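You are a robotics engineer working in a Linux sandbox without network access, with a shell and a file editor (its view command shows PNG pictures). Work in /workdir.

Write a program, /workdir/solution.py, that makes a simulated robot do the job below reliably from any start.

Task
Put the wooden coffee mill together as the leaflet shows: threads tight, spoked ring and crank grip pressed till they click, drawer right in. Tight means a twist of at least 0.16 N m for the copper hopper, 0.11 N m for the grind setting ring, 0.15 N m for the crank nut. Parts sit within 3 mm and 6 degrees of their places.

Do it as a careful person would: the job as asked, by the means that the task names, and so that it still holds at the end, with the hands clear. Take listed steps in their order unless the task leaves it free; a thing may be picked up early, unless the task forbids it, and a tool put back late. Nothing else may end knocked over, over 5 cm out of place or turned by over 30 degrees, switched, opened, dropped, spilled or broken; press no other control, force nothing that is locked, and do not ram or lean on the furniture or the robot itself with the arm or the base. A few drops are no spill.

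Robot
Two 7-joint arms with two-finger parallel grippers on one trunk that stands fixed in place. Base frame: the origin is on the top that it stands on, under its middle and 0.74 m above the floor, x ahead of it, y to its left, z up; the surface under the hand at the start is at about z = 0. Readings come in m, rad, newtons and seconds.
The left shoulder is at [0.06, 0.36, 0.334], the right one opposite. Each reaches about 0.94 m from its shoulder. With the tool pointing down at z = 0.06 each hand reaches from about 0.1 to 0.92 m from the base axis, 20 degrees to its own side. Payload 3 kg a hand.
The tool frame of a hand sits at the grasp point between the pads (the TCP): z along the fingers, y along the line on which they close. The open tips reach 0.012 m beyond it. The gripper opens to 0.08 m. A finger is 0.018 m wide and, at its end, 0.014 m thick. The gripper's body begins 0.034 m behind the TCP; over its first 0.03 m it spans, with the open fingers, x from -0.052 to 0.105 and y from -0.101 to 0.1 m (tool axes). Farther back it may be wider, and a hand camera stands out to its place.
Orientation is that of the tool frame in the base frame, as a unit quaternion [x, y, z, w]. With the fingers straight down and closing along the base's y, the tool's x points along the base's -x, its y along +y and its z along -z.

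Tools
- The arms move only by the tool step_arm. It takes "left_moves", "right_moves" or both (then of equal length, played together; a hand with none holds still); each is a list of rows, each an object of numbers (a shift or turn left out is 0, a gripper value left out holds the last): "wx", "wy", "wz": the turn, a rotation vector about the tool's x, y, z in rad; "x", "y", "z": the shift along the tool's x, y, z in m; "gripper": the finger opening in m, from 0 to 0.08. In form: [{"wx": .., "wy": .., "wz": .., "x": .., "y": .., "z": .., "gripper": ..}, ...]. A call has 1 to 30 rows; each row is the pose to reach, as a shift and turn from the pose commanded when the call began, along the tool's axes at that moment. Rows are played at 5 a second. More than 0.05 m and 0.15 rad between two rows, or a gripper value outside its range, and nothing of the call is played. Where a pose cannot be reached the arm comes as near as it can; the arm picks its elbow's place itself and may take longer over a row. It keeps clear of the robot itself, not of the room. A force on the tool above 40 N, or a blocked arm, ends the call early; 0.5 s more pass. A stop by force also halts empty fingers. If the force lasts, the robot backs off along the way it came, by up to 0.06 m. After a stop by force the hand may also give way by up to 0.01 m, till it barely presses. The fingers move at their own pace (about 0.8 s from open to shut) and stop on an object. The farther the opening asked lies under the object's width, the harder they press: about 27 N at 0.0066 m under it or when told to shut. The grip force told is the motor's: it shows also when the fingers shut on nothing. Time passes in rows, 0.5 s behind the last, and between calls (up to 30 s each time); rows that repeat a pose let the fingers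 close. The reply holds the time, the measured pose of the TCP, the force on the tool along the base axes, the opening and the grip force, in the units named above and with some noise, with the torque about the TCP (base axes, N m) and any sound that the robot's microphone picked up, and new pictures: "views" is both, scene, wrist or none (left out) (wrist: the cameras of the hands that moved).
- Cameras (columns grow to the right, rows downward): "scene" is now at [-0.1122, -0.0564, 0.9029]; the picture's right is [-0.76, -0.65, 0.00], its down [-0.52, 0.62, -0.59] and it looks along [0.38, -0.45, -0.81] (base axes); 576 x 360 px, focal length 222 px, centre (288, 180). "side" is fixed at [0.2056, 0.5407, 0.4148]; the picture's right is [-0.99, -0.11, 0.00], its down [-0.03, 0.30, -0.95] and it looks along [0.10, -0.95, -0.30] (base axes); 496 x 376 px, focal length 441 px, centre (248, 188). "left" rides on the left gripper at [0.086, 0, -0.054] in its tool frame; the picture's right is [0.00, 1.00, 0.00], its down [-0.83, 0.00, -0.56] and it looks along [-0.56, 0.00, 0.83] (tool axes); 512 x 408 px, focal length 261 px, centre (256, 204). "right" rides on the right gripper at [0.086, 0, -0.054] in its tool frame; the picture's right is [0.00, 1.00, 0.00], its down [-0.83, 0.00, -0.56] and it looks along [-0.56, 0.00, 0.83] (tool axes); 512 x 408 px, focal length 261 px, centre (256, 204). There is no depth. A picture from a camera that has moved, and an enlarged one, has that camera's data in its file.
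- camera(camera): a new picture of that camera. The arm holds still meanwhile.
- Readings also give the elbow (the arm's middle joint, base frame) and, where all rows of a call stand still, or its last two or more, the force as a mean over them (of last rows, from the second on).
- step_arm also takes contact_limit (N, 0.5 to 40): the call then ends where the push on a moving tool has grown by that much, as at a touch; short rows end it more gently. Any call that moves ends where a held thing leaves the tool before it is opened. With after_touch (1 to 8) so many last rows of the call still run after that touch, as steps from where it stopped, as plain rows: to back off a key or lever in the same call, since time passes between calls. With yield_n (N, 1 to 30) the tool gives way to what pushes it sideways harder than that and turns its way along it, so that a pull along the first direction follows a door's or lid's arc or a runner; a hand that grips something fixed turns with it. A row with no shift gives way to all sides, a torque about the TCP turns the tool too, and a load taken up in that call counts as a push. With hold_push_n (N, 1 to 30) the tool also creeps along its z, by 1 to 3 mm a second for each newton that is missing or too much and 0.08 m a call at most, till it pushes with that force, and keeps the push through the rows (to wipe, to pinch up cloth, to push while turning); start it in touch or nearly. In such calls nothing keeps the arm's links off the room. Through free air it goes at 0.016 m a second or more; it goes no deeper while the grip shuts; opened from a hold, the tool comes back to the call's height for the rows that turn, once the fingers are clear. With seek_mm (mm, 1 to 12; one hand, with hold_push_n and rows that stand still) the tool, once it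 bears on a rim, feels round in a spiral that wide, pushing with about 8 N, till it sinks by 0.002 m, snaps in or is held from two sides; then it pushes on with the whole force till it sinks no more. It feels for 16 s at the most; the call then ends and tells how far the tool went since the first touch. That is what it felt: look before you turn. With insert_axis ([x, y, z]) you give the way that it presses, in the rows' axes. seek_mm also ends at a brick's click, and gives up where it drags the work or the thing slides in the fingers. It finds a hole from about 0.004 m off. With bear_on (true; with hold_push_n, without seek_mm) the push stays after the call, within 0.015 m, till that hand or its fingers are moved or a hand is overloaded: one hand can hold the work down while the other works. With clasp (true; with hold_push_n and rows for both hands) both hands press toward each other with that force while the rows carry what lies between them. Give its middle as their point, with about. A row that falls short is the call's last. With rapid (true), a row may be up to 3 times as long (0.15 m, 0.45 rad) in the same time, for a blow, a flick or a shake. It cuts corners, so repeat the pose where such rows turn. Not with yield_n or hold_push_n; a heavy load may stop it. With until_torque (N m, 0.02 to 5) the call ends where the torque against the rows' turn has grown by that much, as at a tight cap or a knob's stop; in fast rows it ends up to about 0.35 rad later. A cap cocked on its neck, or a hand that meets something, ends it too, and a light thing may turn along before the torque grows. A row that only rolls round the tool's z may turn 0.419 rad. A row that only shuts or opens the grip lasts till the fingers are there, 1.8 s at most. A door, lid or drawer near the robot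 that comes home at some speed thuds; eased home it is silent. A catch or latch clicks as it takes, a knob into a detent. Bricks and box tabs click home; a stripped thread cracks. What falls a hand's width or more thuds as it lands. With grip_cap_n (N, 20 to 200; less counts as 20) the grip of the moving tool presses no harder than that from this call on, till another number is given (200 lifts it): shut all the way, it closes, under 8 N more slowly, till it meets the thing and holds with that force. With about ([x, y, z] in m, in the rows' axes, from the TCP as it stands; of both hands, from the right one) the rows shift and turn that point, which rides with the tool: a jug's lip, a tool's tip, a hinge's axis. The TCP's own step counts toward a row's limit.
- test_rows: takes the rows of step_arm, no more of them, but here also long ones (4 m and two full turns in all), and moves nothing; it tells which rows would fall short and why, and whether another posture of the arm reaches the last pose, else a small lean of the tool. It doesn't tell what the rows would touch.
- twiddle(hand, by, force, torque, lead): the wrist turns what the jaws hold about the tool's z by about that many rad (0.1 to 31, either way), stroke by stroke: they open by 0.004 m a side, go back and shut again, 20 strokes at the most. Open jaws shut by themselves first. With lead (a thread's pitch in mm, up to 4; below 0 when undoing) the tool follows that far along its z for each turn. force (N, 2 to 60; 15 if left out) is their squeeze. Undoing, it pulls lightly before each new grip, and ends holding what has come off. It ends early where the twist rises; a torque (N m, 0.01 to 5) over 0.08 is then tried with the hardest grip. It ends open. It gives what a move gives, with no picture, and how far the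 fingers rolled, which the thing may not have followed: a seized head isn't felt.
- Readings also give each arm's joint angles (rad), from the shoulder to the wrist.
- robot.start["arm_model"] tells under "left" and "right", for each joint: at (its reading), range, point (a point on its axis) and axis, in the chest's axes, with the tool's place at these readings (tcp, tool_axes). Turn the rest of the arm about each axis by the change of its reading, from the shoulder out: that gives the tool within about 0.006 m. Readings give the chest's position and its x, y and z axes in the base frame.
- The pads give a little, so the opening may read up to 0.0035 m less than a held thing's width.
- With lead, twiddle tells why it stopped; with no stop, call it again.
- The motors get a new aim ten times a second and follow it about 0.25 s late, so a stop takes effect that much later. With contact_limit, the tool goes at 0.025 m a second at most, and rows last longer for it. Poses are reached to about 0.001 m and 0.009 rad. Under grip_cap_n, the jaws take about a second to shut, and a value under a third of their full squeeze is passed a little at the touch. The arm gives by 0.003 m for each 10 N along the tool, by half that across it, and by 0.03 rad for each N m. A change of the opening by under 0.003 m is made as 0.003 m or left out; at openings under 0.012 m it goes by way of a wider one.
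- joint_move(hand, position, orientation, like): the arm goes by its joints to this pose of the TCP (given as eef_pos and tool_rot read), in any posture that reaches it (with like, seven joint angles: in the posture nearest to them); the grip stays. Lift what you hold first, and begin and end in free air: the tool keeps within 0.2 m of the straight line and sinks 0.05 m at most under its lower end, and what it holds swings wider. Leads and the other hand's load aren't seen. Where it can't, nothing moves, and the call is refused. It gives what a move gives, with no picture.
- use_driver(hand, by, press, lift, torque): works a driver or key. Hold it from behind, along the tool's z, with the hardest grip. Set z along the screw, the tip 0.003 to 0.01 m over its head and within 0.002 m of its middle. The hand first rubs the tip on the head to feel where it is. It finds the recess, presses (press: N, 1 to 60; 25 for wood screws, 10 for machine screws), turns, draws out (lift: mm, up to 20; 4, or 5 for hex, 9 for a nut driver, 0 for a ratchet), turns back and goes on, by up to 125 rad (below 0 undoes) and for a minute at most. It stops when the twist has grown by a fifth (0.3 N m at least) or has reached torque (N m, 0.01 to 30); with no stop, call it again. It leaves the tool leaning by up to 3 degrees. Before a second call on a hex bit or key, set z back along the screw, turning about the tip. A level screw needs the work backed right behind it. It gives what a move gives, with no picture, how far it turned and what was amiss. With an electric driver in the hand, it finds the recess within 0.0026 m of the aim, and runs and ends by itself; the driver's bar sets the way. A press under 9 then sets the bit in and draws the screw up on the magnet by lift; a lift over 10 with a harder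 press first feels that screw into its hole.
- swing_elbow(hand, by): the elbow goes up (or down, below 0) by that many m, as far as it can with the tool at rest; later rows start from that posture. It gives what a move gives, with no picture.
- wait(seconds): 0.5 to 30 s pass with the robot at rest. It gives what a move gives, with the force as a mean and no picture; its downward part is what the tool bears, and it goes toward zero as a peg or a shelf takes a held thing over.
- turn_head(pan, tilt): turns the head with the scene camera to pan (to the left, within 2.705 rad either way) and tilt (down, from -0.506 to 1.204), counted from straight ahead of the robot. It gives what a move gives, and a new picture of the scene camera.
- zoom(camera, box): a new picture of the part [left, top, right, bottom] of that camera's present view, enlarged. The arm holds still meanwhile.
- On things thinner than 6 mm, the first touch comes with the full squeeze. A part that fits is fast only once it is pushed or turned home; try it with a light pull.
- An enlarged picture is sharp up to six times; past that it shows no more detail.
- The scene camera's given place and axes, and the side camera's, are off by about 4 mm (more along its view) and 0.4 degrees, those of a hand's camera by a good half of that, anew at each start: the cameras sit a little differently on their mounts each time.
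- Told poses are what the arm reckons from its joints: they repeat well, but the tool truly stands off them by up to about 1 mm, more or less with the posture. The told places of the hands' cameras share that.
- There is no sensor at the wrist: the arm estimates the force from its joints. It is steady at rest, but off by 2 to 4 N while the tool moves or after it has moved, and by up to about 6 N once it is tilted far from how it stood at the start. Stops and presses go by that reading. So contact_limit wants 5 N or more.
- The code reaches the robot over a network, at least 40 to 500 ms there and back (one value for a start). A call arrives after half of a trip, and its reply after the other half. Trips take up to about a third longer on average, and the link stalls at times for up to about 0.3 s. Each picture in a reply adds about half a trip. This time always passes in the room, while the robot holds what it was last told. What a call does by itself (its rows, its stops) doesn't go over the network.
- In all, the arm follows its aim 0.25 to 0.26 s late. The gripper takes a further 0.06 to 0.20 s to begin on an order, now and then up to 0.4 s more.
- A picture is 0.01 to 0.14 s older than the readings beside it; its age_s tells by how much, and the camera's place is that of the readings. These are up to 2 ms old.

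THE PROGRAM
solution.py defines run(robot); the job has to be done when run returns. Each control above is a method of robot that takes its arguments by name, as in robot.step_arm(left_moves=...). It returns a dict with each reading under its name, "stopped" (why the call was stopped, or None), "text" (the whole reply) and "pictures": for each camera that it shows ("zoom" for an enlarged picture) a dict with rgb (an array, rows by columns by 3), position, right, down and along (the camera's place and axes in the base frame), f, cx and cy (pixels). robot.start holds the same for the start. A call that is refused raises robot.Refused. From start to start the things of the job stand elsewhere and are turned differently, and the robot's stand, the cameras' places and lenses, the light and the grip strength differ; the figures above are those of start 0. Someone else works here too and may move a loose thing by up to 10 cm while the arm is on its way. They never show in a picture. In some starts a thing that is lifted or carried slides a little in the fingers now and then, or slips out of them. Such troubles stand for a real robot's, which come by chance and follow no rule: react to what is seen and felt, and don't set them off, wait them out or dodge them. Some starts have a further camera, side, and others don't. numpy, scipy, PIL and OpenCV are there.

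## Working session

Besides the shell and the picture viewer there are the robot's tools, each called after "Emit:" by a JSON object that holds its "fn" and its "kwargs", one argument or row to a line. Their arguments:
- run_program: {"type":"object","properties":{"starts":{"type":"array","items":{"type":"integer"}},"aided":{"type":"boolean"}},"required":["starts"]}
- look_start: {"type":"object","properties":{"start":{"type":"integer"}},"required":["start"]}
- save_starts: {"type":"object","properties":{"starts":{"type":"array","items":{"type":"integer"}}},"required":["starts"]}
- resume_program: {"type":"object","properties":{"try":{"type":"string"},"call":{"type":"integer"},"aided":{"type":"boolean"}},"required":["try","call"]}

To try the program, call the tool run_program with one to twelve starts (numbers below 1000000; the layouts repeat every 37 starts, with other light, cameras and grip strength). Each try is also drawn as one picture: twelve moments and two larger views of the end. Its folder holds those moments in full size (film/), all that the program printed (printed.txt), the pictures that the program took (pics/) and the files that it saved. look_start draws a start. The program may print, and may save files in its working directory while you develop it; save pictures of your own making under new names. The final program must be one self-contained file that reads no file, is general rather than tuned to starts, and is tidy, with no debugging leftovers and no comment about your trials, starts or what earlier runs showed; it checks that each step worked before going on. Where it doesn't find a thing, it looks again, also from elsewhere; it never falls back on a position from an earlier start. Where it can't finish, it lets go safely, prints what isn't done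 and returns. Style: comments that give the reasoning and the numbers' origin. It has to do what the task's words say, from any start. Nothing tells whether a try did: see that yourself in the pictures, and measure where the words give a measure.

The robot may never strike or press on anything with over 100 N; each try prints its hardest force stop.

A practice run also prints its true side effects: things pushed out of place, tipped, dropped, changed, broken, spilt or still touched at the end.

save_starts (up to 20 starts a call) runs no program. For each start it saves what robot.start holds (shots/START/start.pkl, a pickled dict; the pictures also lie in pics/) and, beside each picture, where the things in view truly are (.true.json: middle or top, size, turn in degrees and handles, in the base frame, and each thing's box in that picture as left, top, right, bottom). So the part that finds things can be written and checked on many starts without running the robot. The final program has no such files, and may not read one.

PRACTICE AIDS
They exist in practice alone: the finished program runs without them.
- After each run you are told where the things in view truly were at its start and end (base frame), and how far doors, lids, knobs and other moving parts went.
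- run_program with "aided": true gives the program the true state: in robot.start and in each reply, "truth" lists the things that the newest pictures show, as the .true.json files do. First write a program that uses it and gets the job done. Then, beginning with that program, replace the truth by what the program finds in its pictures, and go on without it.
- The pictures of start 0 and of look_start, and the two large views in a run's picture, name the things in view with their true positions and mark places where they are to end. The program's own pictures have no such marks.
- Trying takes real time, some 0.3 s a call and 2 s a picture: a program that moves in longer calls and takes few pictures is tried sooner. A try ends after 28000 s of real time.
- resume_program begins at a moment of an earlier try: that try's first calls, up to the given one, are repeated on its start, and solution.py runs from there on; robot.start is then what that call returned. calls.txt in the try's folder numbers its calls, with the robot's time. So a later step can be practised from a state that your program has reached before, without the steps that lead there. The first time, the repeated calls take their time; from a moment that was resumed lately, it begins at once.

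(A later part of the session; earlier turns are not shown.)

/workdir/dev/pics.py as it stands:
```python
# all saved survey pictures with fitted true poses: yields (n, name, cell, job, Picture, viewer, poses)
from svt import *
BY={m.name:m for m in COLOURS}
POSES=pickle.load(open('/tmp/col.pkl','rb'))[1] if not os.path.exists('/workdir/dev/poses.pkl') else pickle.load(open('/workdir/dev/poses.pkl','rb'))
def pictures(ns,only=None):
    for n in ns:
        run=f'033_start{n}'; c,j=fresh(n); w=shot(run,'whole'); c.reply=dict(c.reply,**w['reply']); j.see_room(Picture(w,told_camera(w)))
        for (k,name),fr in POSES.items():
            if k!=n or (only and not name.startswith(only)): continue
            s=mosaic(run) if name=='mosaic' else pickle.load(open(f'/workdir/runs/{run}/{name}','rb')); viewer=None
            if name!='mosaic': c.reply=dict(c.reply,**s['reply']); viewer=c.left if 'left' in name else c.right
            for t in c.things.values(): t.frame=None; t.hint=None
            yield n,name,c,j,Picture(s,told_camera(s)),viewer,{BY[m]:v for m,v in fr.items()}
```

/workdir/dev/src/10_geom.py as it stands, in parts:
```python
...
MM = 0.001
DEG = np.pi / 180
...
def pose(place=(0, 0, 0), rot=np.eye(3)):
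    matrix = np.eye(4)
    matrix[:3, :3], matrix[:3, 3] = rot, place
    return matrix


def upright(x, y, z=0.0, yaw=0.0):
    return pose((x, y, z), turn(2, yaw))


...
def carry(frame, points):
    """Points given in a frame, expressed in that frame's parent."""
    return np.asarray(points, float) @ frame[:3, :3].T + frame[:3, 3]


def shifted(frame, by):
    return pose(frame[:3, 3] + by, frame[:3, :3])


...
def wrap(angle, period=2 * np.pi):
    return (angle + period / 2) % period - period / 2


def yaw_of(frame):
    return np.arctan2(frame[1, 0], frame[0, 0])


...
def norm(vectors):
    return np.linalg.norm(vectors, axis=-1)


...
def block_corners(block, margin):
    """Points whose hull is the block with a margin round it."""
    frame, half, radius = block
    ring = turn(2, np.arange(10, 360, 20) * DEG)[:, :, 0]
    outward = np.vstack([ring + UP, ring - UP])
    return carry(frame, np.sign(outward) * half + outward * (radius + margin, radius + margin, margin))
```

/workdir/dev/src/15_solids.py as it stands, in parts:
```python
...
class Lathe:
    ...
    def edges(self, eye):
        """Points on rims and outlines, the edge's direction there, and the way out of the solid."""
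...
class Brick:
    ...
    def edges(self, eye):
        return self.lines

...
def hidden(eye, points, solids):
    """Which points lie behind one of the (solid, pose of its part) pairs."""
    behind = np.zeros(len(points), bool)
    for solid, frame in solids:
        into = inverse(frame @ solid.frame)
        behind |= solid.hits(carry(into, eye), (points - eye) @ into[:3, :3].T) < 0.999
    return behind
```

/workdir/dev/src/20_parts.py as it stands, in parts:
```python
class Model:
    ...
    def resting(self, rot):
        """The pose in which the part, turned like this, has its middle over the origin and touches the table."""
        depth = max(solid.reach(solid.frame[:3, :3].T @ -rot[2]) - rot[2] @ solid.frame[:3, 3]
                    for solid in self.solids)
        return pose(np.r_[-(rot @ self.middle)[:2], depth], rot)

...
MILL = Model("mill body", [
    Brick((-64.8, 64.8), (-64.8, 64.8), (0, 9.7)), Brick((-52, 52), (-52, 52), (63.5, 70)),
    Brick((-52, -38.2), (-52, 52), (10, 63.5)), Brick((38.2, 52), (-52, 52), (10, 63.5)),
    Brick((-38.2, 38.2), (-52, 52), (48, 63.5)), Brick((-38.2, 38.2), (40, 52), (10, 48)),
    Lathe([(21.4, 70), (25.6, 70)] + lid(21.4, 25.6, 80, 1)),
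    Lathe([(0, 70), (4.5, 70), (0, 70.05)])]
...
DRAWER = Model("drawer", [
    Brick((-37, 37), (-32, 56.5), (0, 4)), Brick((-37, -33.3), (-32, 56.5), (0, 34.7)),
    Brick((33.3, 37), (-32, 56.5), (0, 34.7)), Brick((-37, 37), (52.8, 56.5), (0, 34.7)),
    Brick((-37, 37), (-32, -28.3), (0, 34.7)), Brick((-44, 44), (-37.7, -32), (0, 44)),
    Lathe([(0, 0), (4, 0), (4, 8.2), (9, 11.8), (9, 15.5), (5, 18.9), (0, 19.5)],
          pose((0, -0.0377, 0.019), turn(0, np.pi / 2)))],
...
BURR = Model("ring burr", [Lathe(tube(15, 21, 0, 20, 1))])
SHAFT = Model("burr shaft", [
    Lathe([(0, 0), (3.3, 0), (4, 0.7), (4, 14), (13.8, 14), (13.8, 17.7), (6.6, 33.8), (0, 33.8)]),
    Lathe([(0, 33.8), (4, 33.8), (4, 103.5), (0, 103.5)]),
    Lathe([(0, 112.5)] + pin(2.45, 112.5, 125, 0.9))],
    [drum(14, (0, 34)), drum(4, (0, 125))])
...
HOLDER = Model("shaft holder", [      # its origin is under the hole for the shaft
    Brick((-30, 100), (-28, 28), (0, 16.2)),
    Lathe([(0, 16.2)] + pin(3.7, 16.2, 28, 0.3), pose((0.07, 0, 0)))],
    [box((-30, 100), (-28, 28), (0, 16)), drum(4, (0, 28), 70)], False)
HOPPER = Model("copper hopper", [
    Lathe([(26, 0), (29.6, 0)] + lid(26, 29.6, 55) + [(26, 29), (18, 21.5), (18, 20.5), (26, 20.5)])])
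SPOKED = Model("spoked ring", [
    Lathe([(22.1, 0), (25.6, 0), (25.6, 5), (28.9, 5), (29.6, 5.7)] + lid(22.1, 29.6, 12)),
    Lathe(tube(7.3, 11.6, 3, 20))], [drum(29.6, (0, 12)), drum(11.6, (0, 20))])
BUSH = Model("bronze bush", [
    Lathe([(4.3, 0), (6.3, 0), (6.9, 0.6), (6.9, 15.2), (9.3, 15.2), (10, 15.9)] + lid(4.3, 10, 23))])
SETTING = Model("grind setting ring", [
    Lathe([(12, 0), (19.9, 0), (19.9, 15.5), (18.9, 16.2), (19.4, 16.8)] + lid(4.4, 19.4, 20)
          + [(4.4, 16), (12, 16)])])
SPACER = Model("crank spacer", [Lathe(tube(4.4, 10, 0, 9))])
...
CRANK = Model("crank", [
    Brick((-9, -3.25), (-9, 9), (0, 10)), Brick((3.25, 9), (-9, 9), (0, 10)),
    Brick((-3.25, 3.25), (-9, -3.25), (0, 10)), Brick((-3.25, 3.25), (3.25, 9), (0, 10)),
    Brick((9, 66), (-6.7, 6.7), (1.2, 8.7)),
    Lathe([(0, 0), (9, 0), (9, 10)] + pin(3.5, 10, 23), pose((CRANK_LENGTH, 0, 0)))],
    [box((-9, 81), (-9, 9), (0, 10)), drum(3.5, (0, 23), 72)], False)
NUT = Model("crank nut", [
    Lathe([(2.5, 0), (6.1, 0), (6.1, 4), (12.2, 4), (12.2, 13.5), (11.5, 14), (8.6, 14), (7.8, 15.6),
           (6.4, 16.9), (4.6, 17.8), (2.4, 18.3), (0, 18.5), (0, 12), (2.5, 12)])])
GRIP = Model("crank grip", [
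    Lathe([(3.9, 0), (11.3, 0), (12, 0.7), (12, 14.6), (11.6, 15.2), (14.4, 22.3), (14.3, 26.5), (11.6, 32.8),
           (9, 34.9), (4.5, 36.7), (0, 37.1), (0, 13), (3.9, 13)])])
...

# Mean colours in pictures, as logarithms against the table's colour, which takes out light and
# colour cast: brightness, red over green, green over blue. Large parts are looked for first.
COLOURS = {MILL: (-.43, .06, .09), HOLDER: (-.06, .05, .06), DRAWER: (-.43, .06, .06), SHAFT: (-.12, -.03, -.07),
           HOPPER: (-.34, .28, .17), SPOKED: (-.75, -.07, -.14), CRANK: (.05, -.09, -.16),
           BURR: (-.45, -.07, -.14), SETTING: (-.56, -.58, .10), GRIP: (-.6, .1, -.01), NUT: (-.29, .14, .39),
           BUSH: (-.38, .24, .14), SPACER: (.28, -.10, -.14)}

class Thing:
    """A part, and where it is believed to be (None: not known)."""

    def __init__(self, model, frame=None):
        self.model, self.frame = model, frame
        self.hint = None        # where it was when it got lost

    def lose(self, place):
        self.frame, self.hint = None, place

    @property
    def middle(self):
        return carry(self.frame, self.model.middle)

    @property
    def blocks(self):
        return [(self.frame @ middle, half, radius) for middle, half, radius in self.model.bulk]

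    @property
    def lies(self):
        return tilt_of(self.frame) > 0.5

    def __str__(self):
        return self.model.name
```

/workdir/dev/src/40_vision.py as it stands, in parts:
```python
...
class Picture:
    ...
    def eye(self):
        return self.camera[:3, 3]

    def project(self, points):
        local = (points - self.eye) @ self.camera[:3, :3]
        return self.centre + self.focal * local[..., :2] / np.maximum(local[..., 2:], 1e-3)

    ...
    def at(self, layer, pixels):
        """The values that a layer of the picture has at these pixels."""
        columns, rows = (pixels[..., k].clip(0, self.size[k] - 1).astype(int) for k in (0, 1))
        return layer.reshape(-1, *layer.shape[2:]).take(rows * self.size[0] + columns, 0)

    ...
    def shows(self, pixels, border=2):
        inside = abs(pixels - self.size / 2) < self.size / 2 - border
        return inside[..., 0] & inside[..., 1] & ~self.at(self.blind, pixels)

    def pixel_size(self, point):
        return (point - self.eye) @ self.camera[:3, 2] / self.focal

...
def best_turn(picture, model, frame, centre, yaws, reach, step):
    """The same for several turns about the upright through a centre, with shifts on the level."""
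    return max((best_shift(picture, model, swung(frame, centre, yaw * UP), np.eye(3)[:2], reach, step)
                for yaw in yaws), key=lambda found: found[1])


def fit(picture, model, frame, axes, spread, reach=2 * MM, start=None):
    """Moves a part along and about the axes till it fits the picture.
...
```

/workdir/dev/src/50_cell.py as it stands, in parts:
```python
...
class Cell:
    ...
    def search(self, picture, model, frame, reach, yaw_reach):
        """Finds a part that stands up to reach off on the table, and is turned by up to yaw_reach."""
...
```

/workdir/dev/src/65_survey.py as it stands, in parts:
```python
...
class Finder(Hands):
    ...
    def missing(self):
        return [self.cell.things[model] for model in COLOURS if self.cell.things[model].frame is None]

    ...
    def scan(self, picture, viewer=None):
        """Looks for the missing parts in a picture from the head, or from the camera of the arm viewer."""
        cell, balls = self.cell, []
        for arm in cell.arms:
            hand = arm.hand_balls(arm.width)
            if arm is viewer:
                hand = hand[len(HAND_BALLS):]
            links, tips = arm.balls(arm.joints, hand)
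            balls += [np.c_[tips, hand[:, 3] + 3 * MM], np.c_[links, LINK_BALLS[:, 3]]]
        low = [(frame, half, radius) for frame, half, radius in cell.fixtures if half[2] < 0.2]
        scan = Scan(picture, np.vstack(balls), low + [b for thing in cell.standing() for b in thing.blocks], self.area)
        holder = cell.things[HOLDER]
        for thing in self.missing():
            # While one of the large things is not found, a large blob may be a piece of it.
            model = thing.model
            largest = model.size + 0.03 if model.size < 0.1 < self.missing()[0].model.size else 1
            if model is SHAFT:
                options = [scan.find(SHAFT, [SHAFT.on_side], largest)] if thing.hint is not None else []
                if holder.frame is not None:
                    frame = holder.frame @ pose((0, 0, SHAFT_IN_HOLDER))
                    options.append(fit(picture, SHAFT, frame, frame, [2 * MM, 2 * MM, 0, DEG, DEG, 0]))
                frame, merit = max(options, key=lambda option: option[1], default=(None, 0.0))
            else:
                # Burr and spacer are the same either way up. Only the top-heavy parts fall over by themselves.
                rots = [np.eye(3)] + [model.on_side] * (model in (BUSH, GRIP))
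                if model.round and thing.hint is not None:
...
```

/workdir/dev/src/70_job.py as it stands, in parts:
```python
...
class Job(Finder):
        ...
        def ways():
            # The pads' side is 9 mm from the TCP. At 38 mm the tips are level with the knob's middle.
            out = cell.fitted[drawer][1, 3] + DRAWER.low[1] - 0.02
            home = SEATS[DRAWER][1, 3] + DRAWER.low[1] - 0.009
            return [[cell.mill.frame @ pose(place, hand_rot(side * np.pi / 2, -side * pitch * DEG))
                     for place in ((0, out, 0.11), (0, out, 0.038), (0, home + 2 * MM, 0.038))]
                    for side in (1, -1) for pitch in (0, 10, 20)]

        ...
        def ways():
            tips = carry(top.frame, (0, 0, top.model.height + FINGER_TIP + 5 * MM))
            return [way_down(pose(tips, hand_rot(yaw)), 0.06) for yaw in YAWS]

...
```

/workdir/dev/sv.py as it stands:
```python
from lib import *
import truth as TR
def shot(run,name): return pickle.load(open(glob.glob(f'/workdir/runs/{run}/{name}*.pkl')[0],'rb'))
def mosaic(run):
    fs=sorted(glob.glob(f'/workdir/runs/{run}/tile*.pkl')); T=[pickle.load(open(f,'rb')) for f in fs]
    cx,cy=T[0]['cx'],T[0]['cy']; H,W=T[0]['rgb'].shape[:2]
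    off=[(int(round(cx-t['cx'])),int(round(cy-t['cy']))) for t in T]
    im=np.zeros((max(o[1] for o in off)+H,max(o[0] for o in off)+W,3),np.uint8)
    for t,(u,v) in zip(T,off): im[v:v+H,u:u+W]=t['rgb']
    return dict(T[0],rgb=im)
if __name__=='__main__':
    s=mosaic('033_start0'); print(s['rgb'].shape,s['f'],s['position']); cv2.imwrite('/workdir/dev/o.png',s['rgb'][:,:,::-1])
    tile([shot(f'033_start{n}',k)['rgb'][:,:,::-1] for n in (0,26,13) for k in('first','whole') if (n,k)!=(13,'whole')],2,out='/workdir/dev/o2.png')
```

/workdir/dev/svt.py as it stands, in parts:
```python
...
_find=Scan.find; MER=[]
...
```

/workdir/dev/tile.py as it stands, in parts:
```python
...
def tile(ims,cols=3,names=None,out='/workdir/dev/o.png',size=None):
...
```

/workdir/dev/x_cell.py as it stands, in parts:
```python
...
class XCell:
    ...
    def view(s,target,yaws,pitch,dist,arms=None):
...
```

View /workdir/dev/o.png

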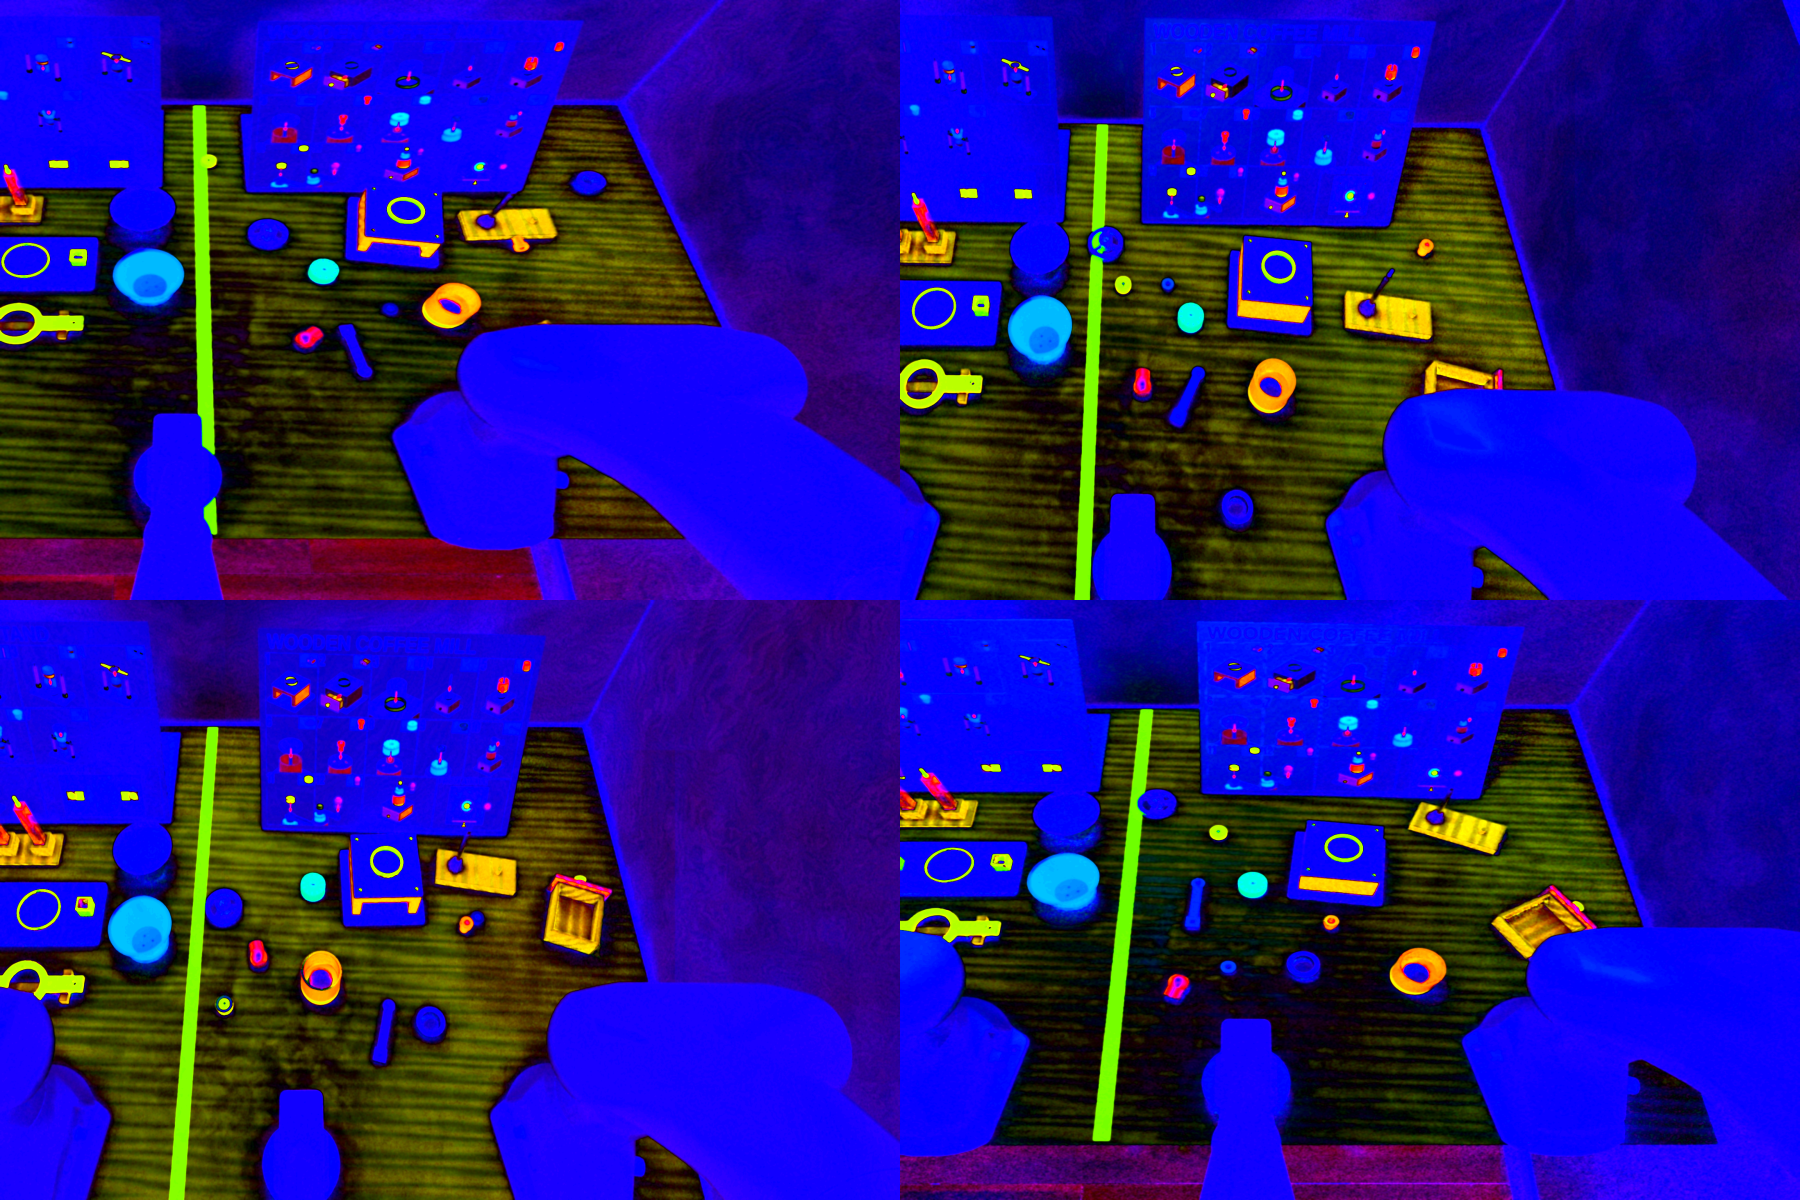

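```bash
cd /workdir/dev; cat > src/45_scan.py <<'E'


class Scan:
    """A picture that is searched for parts whose place is not known.

    Each part makes a patch of its own tint on the table. The shapes are first laid on these
    patches, and the best of them then on the picture's edges."""

    def __init__(self, picture, robot_balls, blocks, area, tape):
        """blocks: what is known to stand in the view. area: the x and y ranges to be searched."""
        self.picture, size = picture, picture.size
        rays = picture.rays(np.stack(np.meshgrid(*(np.arange(2, side, 4) for side in size)), -1))
        towards = robot_balls[:, :3] - picture.eye
        blind = (rays @ towards.T > np.sqrt(np.maximum(norm(towards) ** 2 - robot_balls[:, 3] ** 2, 0))).any(-1)
        ground = picture.eye[:2] + rays[..., :2] * picture.eye[2] / np.maximum(-rays[..., 2:], 1e-3)
        table = ((ground > np.min(area, 1)) & (ground < np.max(area, 1))).all(-1) & ~blind
        blind, self.bare, near_tape = (
            cv2.resize(mask.astype(np.uint8), tuple(size), interpolation=cv2.INTER_NEAREST)
            for mask in (blind, table, abs(ground[..., 1] - tape) < 0.03))
        picture.blind = blind > 0
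        self.cover(blocks)
        # Logarithms against the table's colour take out light and colour cast. Shade is warmer
        # by a fixed share of its darkness; with that taken out too, shadows vanish.
        tone = np.log(cv2.GaussianBlur(picture.rgb.astype(np.float32), (0, 0), 1.2) + 4)
        tone -= np.median(tone[(self.bare > 0) | ~self.bare.any()][::7], 0)
        red, yellow = np.moveaxis(tone[..., :2] - tone[..., 1:] + tone.mean(2, keepdims=True) * (0.1, 0.15), 2, 0)
        # The grain of the wood varies twice as much in yellow as in red.
        self.hue, self.strength = np.arctan2(yellow / 2, red), np.hypot(yellow / 2, red) + 1e-6
        on_tape = (near_tape > 0) & (yellow > 0) & (abs(red + 0.03 * yellow) < 0.04)
        self.foreign = np.clip(self.strength / 0.03 - 0.8, 0, 1) * ~on_tape

    def on_level(self, pixel, height):
        ray = self.picture.rays(np.asarray(pixel, float))
        return self.picture.eye + ray * (self.picture.eye[2] - height) / max(-ray[2], 0.05)

    def cover(self, blocks):
        """Takes what these blocks hide out of the search."""
        for block in blocks:
            points = block_corners(block, 2 * MM)
            points = points[(points - self.picture.eye) @ self.picture.camera[:3, 2] > 0.02]
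            if len(points) > 2:
                cv2.fillConvexPoly(self.bare, cv2.convexHull(self.picture.project(points).astype(np.int32)), 0)

    def patches(self, layer):
        """Where a layer is high over more than 5 mm; gaps of that size are closed."""
        grain = self.picture.pixel_size(self.on_level(self.picture.size / 2, 0))
        disc = cv2.getStructuringElement(cv2.MORPH_ELLIPSE, (int(5 * MM / grain) | 1,) * 2)
        return cv2.morphologyEx(cv2.morphologyEx(self.bare * (layer > 0.5), cv2.MORPH_CLOSE, disc), cv2.MORPH_OPEN, disc)

    def sees(self, points):
        """Which of these points on the table are seen to be empty."""
        pixels = self.picture.project(points)
        return self.picture.shows(pixels, 10) & self.picture.at(self.bare > self.patches(self.foreign), pixels)

    def likeness(self, model):
        """Per pixel, how well it goes with one of the part's materials (0 to 1)."""
        off = [np.hypot(wrap(self.hue - hue * DEG) / (spread * DEG), np.log(self.strength / strength))
               for hue, spread, strength in MATERIALS[model]]
        return self.foreign * np.clip(2 - np.min(off, 0), 0, 1)

    def lay_on(self, model, frame, likeness, reach):
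        """Shifts a part till its silhouette is full of its tint and has none of it round about.

        Gives the pose, and how far that is so (0 to 1). What is hidden counts for neither."""
        picture, step = self.picture, model.size / 28
        shifts = int(reach / step)
        ticks = np.arange(-24 - shifts, 25 + shifts) * step
        level = carry(frame, model.middle) + np.stack(np.broadcast_arrays(ticks[:, None], ticks, 0), -1)
        pixels = picture.project(level)
        seen = np.float32(picture.at(self.bare, pixels) * picture.shows(pixels))
        like = np.float32(picture.at(likeness, pixels)) * seen
        beyond = 2 * level[shifts:shifts + 49, shifts:shifts + 49].reshape(-1, 3) - picture.eye
        inside = hidden(picture.eye, beyond, [(solid, frame) for solid in model.solids]).reshape(49, 49)
        filled = ndimage.binary_fill_holes(inside)
        around = ndimage.binary_dilation(filled, iterations=3) & ~filled
        full, spilt = (cv2.matchTemplate(like, np.float32(mask), cv2.TM_CCORR)
                       / np.maximum(cv2.matchTemplate(seen, np.float32(mask), cv2.TM_CCORR), least * mask.sum() + 1)
                       for mask, least in ((inside, 0.8), (around, 0.5)))
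        best = np.unravel_index((full - spilt).argmax(), full.shape)
        return shifted(frame, np.r_[np.array(best) - shifts, 0] * step), (full - spilt)[best]

    def find(self, model, rots):
        """The best (pose, merit) for a part that rests turned in one of these ways."""
        picture, likeness, guesses = self.picture, self.likeness(model), []
        labels = ndimage.label(self.patches(likeness))[0]
        for (rows, columns), rot in itertools.product(ndimage.value_indices(labels, ignore_value=0).values(), rots):
            centre, radius = cv2.minEnclosingCircle(np.float32(np.c_[columns, rows]))
            middle = self.on_level(centre, carry(model.resting(rot), model.middle)[2])
            radius *= picture.pixel_size(middle)
            if radius > 0.25 * model.size:
                # The patch may be a piece of the part, or hold its neighbours as well.
                reach = min(abs(radius - 0.45 * model.size), 0.1) + 0.15 * model.size
                yaws = [0] if model.round and abs(rot[2, 2]) > 0.99 else range(0, 90 if model is MILL else 360, 12)
                tries = [self.lay_on(model, upright(*middle[:2], 0, yaw * DEG) @ model.resting(rot), likeness, reach)
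                         for yaw in yaws]
                guesses += [(*found, len(yaws) > 1) for found in sorted(tries, key=lambda found: -found[1])[:5]]
        found = []
        for frame, score, turns in sorted(guesses, key=lambda guess: -guess[1])[:8]:
            if score > 0.35:
                yaws = np.arange(-8, 9, 2) * DEG if turns else [0]
                frame, _ = best_turn(picture, model, frame, carry(frame, model.middle), yaws,
                                     model.size / 15, model.size / 60)
                frame, share = fit(picture, model, frame, pose(carry(frame, model.middle)),
                                   [3 * MM, 3 * MM, 0, 0, 0, 0.1 * turns], max(model.size / 50, MM))
                found.append((frame, (share + self.lay_on(model, frame, likeness, 0)[1]) / 2))
        return max(found, key=lambda option: option[1], default=(None, 0.0))
E
python3 - <<'E'
import re
p='/workdir/dev/src/20_parts.py'; s=open(p).read()
a=s.index('# Mean colours in pictures'); b=s.index('class Thing')
s=s[:a]+'''# Tints against the table, measured in pictures: hue and its spread in degrees, and strength.
STEEL, BEECH, WALNUT, COPPER = (-135, 20, 0.15), (22, 18, 0.09), (39, 15, 0.17), (26, 12, 0.4)
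GREEN, ROSEWOOD, BRASS = (178, 20, 0.8), (-25, 28, 0.15), (66, 14, 0.3)
# Large parts are looked for first.
MATERIALS = {MILL: (STEEL, WALNUT, BRASS), HOLDER: (BEECH,), DRAWER: (BEECH, ROSEWOOD, BRASS), SHAFT: (STEEL,),
             HOPPER: (COPPER,), SPOKED: (STEEL,), CRANK: (STEEL,), BURR: (STEEL,), SETTING: (GREEN,),
             GRIP: (ROSEWOOD,), NUT: (BRASS,), BUSH: (COPPER,), SPACER: (STEEL,)}


'''+s[b:]
open(p,'w').write(s)
p='/workdir/dev/src/65_survey.py'; s=open(p).read()
s=s.replace('in COLOURS','in MATERIALS').replace("for b in thing.blocks], self.area)","for b in thing.blocks], self.area,\n                    cell.tape)")
s=s.replace('''            # While one of the large things is not found, a large blob may be a piece of it.
            model = thing.model
            largest = model.size + 0.03 if model.size < 0.1 < self.missing()[0].model.size else 1
''','''            model = thing.model
''').replace(', largest)',')')
open(p,'w').write(s)
E
sed -i 's/COLOURS/MATERIALS/' pics.py
cat > sct.py <<'E'
# scan test on all saved pictures: merit of each find, and whether it is right
from pics import *
import svt
LOG=[]
def find(s,m,rots):
    f,mer=svt._find(s,m,rots); LOG.append((m,f,mer,s.lay_on(m,f,s.likeness(m),0)[1] if f is not None else 0)); return f,mer
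Scan.find=find
only=os.environ.get('ONLY')
for n,name,c,j,P,viewer,fr in pictures(map(int,sys.argv[1:]),only):
    LOG.clear(); t=time.time()
    if os.environ.get('HINT'):
        for th in c.things.values():
            if th.model.round and th.model is not SHAFT: th.hint=np.zeros(3)
    sc=j.scan(P,viewer); out=[]
    for m,f,mer,reg in LOG:
        if m not in fr: continue
        g,sh=fr[m]; vis=P.shows(P.project(carry(g,m.skin))).mean()
        ok=f is not None and norm(carry(f,m.middle)-carry(g,m.middle))<.007 and (abs(f[:3,2]@g[:3,2])>.93 if m in(BURR,SPACER) else f[:3,2]@g[:3,2]>.93) and (m.round or abs(wrap(yaw_of(f)-yaw_of(g),np.pi/2 if m is MILL else 2*np.pi))<.09)
        nm=m.name.split()[-1][:5] if m not in(BURR,SPOKED,SETTING) else {BURR:'burr',SPOKED:'spok',SETTING:'sett'}[m]
        if ok and mer>.75: out.append('%.0f'%(mer*100))
        elif ok: out.append('%s:%.0f(r%.0f)'%(nm,mer*100,reg*100))
        elif mer>.55: out.append('WRONG-%s:%.0f(r%.0f,d%.0f)'%(nm,mer*100,reg*100,1e3*norm(carry(f,m.middle)-carry(g,m.middle))))
        elif vis>.8 and sh>.6: out.append('MISS-%s'%nm)
    print(n,name[:6],'%.0fs'%(time.time()-t),' '.join(out),flush=True)
E
(OMP_NUM_THREADS=1 python3 sct.py 0 1 16 20 22 > /tmp/a.txt 2>&1 & OMP_NUM_THREADS=1 python3 sct.py 23 24 26 36 > /tmp/b.txt 2>&1; wait); cat /tmp/a.txt /tmp/b.txt
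```

```text
0 mosaic 27s 87 87 89 80 83 81 92 92 87 85 space:69(r49)
0 hand0r 10s 79 80 WRONG-spok:57(r38,d227) WRONG-crank:63(r51,d194) WRONG-burr:59(r46,d369) 92 WRONG-bush:69(r57,d10) WRONG-space:57(r37,d120)
0 hand1r 17s 82 78 78 76 spok:73(r61) 77 91 82 82 MISS-space
0 hand2l 13s WRONG-holde:60(r53,d190) WRONG-drawe:57(r49,d309) 75 crank:73(r59) 90 90 82 WRONG-bush:57(r49,d220) space:51(r16)
1 mosaic 41s 88 90 92 78 crank:74(r67) burr:64(r45) 95 83 92 88 77
1 hand1r 15s WRONG-body:62(r69,d39) holde:71(r54) 78 85 81 MISS-bush
1 hand2l 13s 82 87 86 crank:69(r59) 89 85 88 87 86
16 mosaic 44s 90 90 83 90 spok:72(r56) 76 burr:71(r52) 90 82 89 WRONG-bush:85(r75,d4) 77
16 hand1r 18s WRONG-body:60(r56,d9) holde:72(r55) 81 WRONG-spok:69(r70,d236) 78 MISS-burr 89 85
16 hand2l 13s 77 87 WRONG-hoppe:62(r66,d12) spok:73(r52) crank:64(r47) 76 93 83 84 MISS-bush space:61(r47)
20 mosaic 48s 88 89 90 77 75 burr:65(r45) 95 91 93 87 76
20 hand1r 18s 82 83 drawe:68(r56) 86 WRONG-spok:59(r47,d460) 85 burr:54(r13) 88 WRONG-grip:79(r68,d5) bush:70(r51)
20 hand2l 11s 78 89 77 75 93 88 83 space:75(r52)
22 mosaic 37s 88 89 83 90 76 76 burr:66(r44) 93 91 84 92 space:65(r45)
22 hand1r 18s 83 77 WRONG-spok:63(r57,d427) WRONG-crank:70(r66,d293) MISS-burr 89 90
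22 hand2l 20s 78 87 75 86 spok:72(r49) crank:64(r41) burr:70(r50) 92 82 82 88 space:73(r53)
23 mosaic 30s 87 90 89 79 79 burr:74(r54) 94 80 nut:74(r50) 83 78
23 hand1r 16s 90 holde:74(r59) drawe:68(r59) WRONG-spok:63(r56,d296) 86 87 WRONG-nut:69(r61,d637) 86 76
23 hand2l 10s body:69(r47) WRONG-holde:73(r52,d8) WRONG-hoppe:61(r64,d13) 78 77 90 89 space:58(r26)
24 mosaic 33s 87 89 84 81 spok:74(r61) 81 burr:73(r54) 96 89 nut:70(r45) 84 space:67(r44)
24 hand1r 14s 83 77 drawe:68(r55) 84 WRONG-spok:60(r48,d364) burr:74(r52) WRONG-nut:58(r41,d602) 90 WRONG-space:70(r58,d208)
24 hand2l 14s WRONG-body:69(r64,d13) 86 82 spok:72(r52) burr:60(r31) 92 87 88 82 MISS-space
26 mosaic 51s 88 91 83 89 spok:75(r60) crank:70(r54) burr:69(r43) 95 WRONG-grip:86(r77,d5) nut:70(r44) 85 space:74(r65)
26 hand1r 13s 80 77 drawe:64(r44) WRONG-spok:65(r63,d522) 76 burr:71(r50) 84 84 WRONG-space:56(r43,d343)
26 hand2l 16s 86 holde:72(r50) 87 spok:72(r50) 91 92 87 space:62(r29)
36 mosaic 33s 92 91 84 92 83 85 burr:72(r50) 93 85 92 82 space:65(r39)
36 hand1r 18s 81 holde:70(r54) drawe:63(r49) 81 WRONG-spok:66(r62,d379) 81 WRONG-nut:70(r56,d508) MISS-bush space:67(r44)
36 hand2l 15s 85 81 WRONG-spok:57(r48,d371) 87 93 83 86 space:52(r15)
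```

```bash
cd /workdir/dev; cat > lk.py <<'E'
from pics import *
Scan.find=lambda *a:(None,0)
ims=[]
for n,name,c,j,P,viewer,fr in pictures([22,16]):
    sc=j.scan(P,viewer)
    if name=='mosaic' and n==16: continue
    im=(np.dstack([sc.likeness(BURR),sc.likeness(DRAWER),sc.foreign*.6])*255).astype(np.uint8); im[sc.bare==0]=(P.rgb[:,:,::-1]//2)[sc.bare==0]
    if name=='mosaic': im=im[250:900,250:1250]
    ims.append(cv2.resize(im,(640,510),interpolation=cv2.INTER_AREA))
    if name.startswith('hand1') and n==22: ims.append(cv2.resize(P.rgb[:,:,::-1],(640,510)))
tile(ims,3,out='/workdir/dev/o.png')
E
python3 lk.py
```

```text
(no output)
```

View /workdir/dev/o.png

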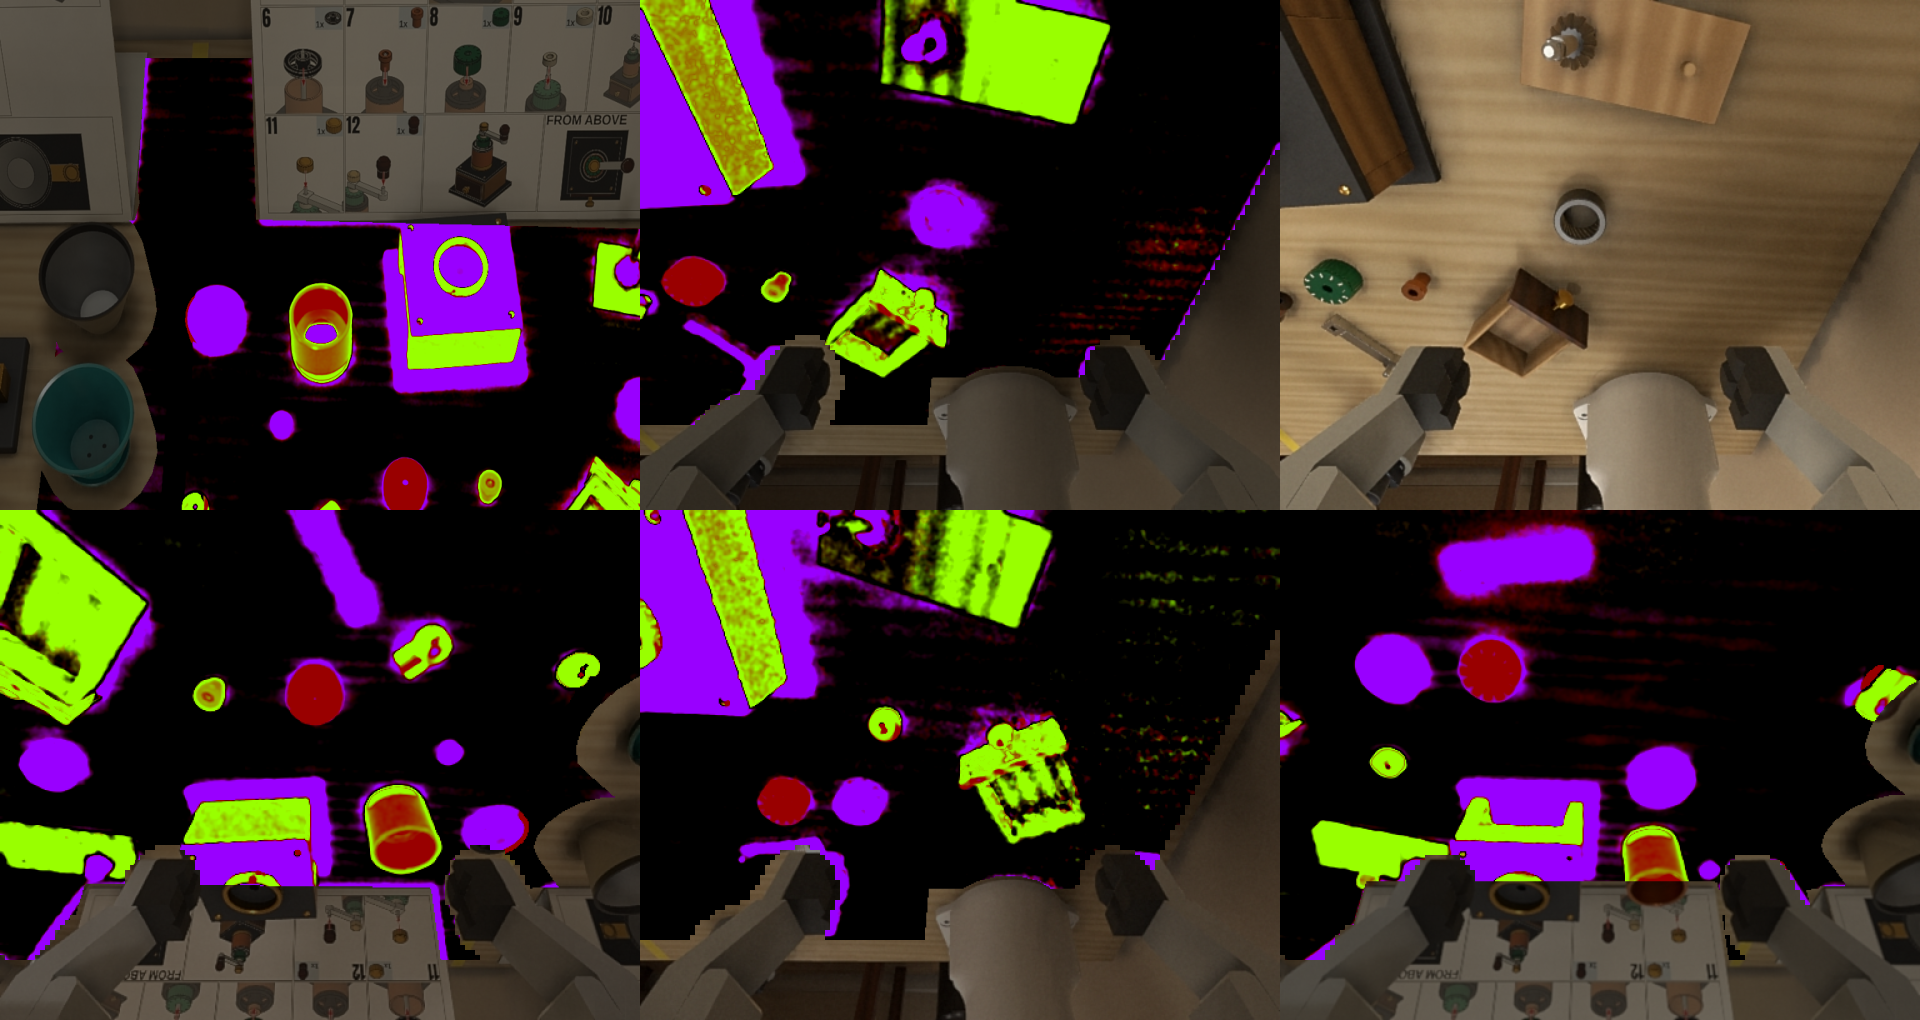

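```bash
cd /workdir/dev; python3 - <<'E'
p='/workdir/dev/src/45_scan.py'; s=open(p).read()
s=s.replace("* (0.1, 0.15), 2, 0)","* np.float32((0.08, 0.11)), 2, 0)")
s=s.replace('''        self.hue, self.strength = np.arctan2(yellow / 2, red), np.hypot(yellow / 2, red) + 1e-6
''','''        self.hue, strength = np.arctan2(yellow / 2, red), np.hypot(yellow / 2, red)
''').replace('''        self.foreign = np.clip(self.strength / 0.03 - 0.8, 0, 1) * ~on_tape
''','''        self.strength = strength * ~on_tape
        self.foreign = np.clip(self.strength / 0.04 - 1, 0, 1)
        self.layers = {}
''')
a=s.index('        off = [np.hypot(wrap'); b=s.index('    def lay_on')
s=s[:a]+'''        for material in set(MATERIALS[model]) - set(self.layers):
            hue, spread, least = material
            self.layers[material] = (np.clip(2 - abs(wrap(self.hue / DEG - hue, 360)) / spread, 0, 1)
                                     * np.clip(2 * self.strength / least - 1.5, 0, 1))
        return np.max([self.layers[material] for material in MATERIALS[model]], 0)

'''+s[b:]
a=s.index("        seen = np.float32(picture.at"); b=s.index('        beyond = ')
s=s[:a]+'''        seen = picture.at(self.bare, pixels) * picture.shows(pixels) > 0
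        like, foreign = picture.at(likeness, pixels), picture.at(self.foreign, pixels)
'''+s[b:]
a=s.index("        full, spilt = ("); b=s.index('        best = np.unravel')
s=s[:a]+'''        full, spilt = (cv2.matchTemplate(np.float32(layer), np.float32(mask / max(mask.sum(), 1)), cv2.TM_CCORR)
                       for layer, mask in ((np.where(seen, like, 0.4), inside),
                                           (np.where(seen, np.maximum(like, foreign / 2), 0.4), around)))
'''+s[b:]
open(p,'w').write(s)
p='/workdir/dev/src/20_parts.py'; s=open(p).read()
a=s.index('# Tints against'); b=s.index('# Large parts are')
s=s[:a]+'''# Tints against the table, measured in pictures: hue and its spread in degrees, and least strength.
STEEL, BEECH, WALNUT, COPPER = (-135, 20, 0.075), (22, 20, 0.045), (39, 15, 0.09), (26, 13, 0.13)
GREEN, ROSEWOOD, BRASS = (178, 20, 0.3), (-15, 30, 0.07), (62, 16, 0.1)
'''+s[b:]
open(p,'w').write(s)
p='/workdir/dev/src/65_survey.py'; s=open(p).read()
s=s.replace("hand[:, 3] + 3 * MM]","hand[:, 3] + 5 * MM]")
open(p,'w').write(s)
E
(OMP_NUM_THREADS=1 python3 sct.py 0 1 16 20 22 > /tmp/a.txt 2>&1 & OMP_NUM_THREADS=1 python3 sct.py 23 24 26 36 > /tmp/b.txt 2>&1; wait); cat /tmp/a.txt /tmp/b.txt
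```

```text
0 mosaic 30s 82 86 89 87 85 86 83 88 86 bush:69(r51) 81
0 hand0r 10s WRONG-holde:64(r55,d220) 80 hoppe:70(r47) WRONG-crank:62(r51,d193) 79 WRONG-bush:59(r39,d10)
0 hand1r 25s 85 WRONG-holde:64(r54,d230) WRONG-drawe:59(r55,d137) 76 spok:73(r59) 85 82 80 bush:72(r47) 79
0 hand2l 10s 87 crank:64(r40) 79 87 80 WRONG-space:56(r46,d75)
1 mosaic 41s 88 91 drawe:59(r38) 92 83 84 76 89 81 91 88 81
1 hand1r 16s body:56(r36) WRONG-holde:61(r48,d255) drawe:70(r52) hoppe:75(r59) crank:72(r57) MISS-bush WRONG-space:63(r47,d432)
1 hand2l 20s body:72(r52) 82 86 77 79 78 88 84 78
16 mosaic 44s 88 88 85 86 84 75 76 87 78 86 WRONG-bush:63(r52,d10) 78
16 hand1r 13s body:64(r39) WRONG-holde:57(r39,d194) 85 WRONG-spok:62(r58,d237) WRONG-crank:65(r59,d231) 81 76 82
16 hand2l 17s body:72(r50) 76 hoppe:69(r55) 87 82 86 81 grip:70(r46) 83 MISS-bush space:69(r46)
20 mosaic 41s 89 90 91 80 82 burr:74(r64) 89 86 92 83 81
20 hand1r 17s 85 83 drawe:66(r51) 76 82 78 WRONG-grip:69(r49,d5) bush:62(r37)
20 hand2l 11s body:71(r56) WRONG-holde:55(r47,d204) 88 79 83 82 82 82 79
22 mosaic 39s 87 89 81 89 83 83 79 85 85 82 89 81
22 hand1r 17s body:62(r33) holde:71(r48) drawe:71(r56) WRONG-spok:59(r49,d428) WRONG-crank:62(r54,d263) burr:68(r40) 76 88
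22 hand2l 25s body:71(r50) 77 drawe:65(r51) 89 spok:67(r50) 76 86 81 79 82 87 81
23 mosaic 33s 86 91 87 84 89 78 87 75 nut:73(r47) 81 86
23 hand1r 12s 80 holde:74(r58) drawe:68(r53) WRONG-spok:59(r48,d296) 81 sett:74(r65) 83 76
23 hand2l 16s body:66(r40) WRONG-holde:62(r42,d316) hoppe:57(r51) 83 WRONG-crank:59(r43,d276) 82 82 82 79
24 mosaic 40s 87 90 86 81 83 88 83 88 86 nut:69(r40) 80 77
24 hand1r 16s body:72(r57) WRONG-holde:68(r63,d355) drawe:72(r66) MISS-hoppe WRONG-spok:57(r46,d370) 79 86 space:69(r44)
24 hand2l 19s body:71(r48) 75 78 82 crank:65(r47) 79 78 79 87 78 WRONG-space:60(r47,d204)
26 mosaic 43s 91 91 80 89 81 79 77 88 WRONG-grip:83(r72,d5) nut:70(r43) 85 81
26 hand1r 9s body:72(r59) holde:72(r54) WRONG-spok:60(r49,d523) MISS-crank 80 80 bush:73(r49)
26 hand2l 22s 78 holde:67(r40) 88 spok:72(r47) 79 91 84 79
36 mosaic 35s 94 91 drawe:68(r65) 92 83 90 76 86 81 90 76 81
36 hand1r 15s body:74(r65) WRONG-holde:70(r63,d321) drawe:65(r55) MISS-hoppe WRONG-spok:57(r42,d382) 77 WRONG-nut:60(r47,d509) MISS-bush space:67(r48)
36 hand2l 17s 81 holde:71(r53) 82 burr:67(r49) 81 83 89 77
```

```bash
cd /workdir/dev; cat > sct2.py <<'E'
# hand pictures: each part alone is missing, the rest is known
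from pics import *
import svt
LOG=[]
def find(s,m,rots):
    f,mer=svt._find(s,m,rots); LOG.append((m,f,mer,s.lay_on(m,f,s.likeness(m),0)[1] if f is not None else 0)); return f,mer
Scan.find=find
for n,name,c,j,P0,viewer,fr in pictures(map(int,sys.argv[1:]),'hand'):
    out=[]; t=time.time()
    for m in fr:
        if m is SHAFT: continue
        P=Picture(dict(rgb=P0.rgb,f=P0.focal,cx=P0.centre[0],cy=P0.centre[1]),P0.camera); LOG.clear()
        for k,th in c.things.items(): th.frame=fr[k][0] if k in fr else upright(5,5); th.hint=None
        c.things[m].frame=None
        if os.environ.get('HINT'): c.things[m].hint=np.zeros(3)
        j.scan(P,viewer); m,f,mer,reg=LOG[0]
        g,sh=fr[m]; vis=P.shows(P.project(carry(g,m.skin))).mean()
        ok=f is not None and norm(carry(f,m.middle)-carry(g,m.middle))<.007 and (abs(f[:3,2]@g[:3,2])>.93 if m in(BURR,SPACER) else f[:3,2]@g[:3,2]>.93) and (m.round or abs(wrap(yaw_of(f)-yaw_of(g),np.pi/2 if m is MILL else 2*np.pi))<.09)
        nm=m.name.split()[-1][:5] if m not in(BURR,SPOKED,SETTING) else {BURR:'burr',SPOKED:'spok',SETTING:'sett'}[m]
        if ok and mer>.72: out.append('%.0f'%(mer*100))
        elif ok: out.append('%s:%.0f(r%.0f)'%(nm,mer*100,reg*100))
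        elif mer>.55: out.append('WRONG-%s:%.0f(r%.0f,d%.0f)'%(nm,mer*100,reg*100,1e3*norm(carry(f,m.middle)-carry(g,m.middle))))
        elif vis>.8 and sh>.6: out.append('MISS-%s'%nm)
    print(n,name[:6],'%.0fs'%(time.time()-t),' '.join(out),flush=True)
E
(OMP_NUM_THREADS=1 python3 sct2.py 0 1 16 20 22 23 24 26 36 > /tmp/a.txt 2>&1 & ONLY=mos OMP_NUM_THREADS=1 python3 -m cProfile -s tottime sct.py 22 | head -24 | cut -c1-150 > /tmp/b.txt 2>&1; wait); cat /tmp/a.txt /tmp/b.txt
```

```text
0 hand0r 4s 80 hoppe:69(r45) 79 WRONG-bush:59(r39,d10)
0 hand1r 14s 84 drawe:65(r44) 75 73 85 83 81 bush:69(r40) 80
0 hand2l 5s 87 crank:64(r39) 79 87 79
1 hand1r 9s body:66(r40) holde:66(r45) 74 74 crank:69(r50) MISS-bush
1 hand2l 11s 72 79 86 80 80 80 87 84 80
16 hand1r 7s body:64(r40) MISS-holde 86 82 78 83
16 hand2l 9s 72 73 hoppe:72(r53) 89 83 86 82 grip:71(r47) 83 MISS-bush space:69(r48)
20 hand1r 11s 85 84 drawe:71(r61) 77 80 80 74 bush:61(r35)
20 hand2l 6s body:72(r56) 88 79 85 82 83 82 81
22 hand1r 7s body:62(r34) holde:64(r35) 72 MISS-crank burr:70(r44) 77 88
22 hand2l 11s body:71(r49) 75 drawe:66(r53) 88 73 77 86 84 80 83 86 83
23 hand1r 8s 81 74 72 86 78 84 78
23 hand2l 5s body:66(r40) hoppe:64(r52) 83 83 82 83 80
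24 hand1r 9s 73 holde:69(r44) 78 76 83 86 76
24 hand2l 9s body:70(r48) WRONG-holde:67(r53,d4) 79 84 crank:65(r46) 80 80 81 87 bush:64(r39) MISS-space
26 hand1r 7s 73 73 drawe:59(r35) MISS-crank 80 79 76
26 hand2l 8s 78 holde:65(r35) 89 73 81 91 83 80
36 hand1r 8s 73 holde:65(r45) drawe:71(r63) 79 76 MISS-bush space:70(r53)
36 hand2l 9s 81 holde:70(r49) 82 burr:67(r48) 81 83 89 77
22 mosaic 43s 87 89 81 89 83 83 79 85 85 82 89 81
         1814158 function calls (1792356 primitive calls) in 49.182 seconds

   Ordered by: internal time

   ncalls  tottime  percall  cumtime  percall filename:lineno(function)
     7161    8.551    0.001   10.390    0.001 15_solids.py:42(hits)
    75156    5.501    0.000    5.501    0.000 {method 'reduce' of 'numpy.ufunc' objects}
      842    3.287    0.004    3.287    0.004 {matchTemplate}
       18    3.218    0.179    5.340    0.297 40_vision.py:58(<genexpr>)
        1    2.724    2.724    3.013    3.013 45_scan.py:9(__init__)
      386    2.489    0.006    9.575    0.025 40_vision.py:54(slope)
     4829    2.123    0.000    2.134    0.000 40_vision.py:24(project)
       12    1.526    0.127    1.526    0.127 {Sobel}
     1011    1.257    0.001   15.483    0.015 15_solids.py:118(hidden)
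     8306    1.150    0.000    2.828    0.000 15_solids.py:86(hits)
       71    0.884    0.012    0.884    0.012 {minEnclosingCircle}
        8    0.796    0.099    0.796    0.099 {GaussianBlur}
      386    0.696    0.002   23.136    0.060 40_vision.py:153(best_shift)
     1409    0.660    0.000    1.299    0.001 40_vision.py:41(shows)
    12862    0.638    0.000    0.638    0.000 {method 'astype' of 'numpy.ndarray' objects}
       12    0.616    0.051    0.616    0.051 {built-in method scipy.ndimage._nd_image.value_indices}
     7918    0.560    0.000    0.560    0.000 _methods.py:98(_clip)
    25732    0.504    0.000    0.531    0.000 10_geom.py:51(carry)
```

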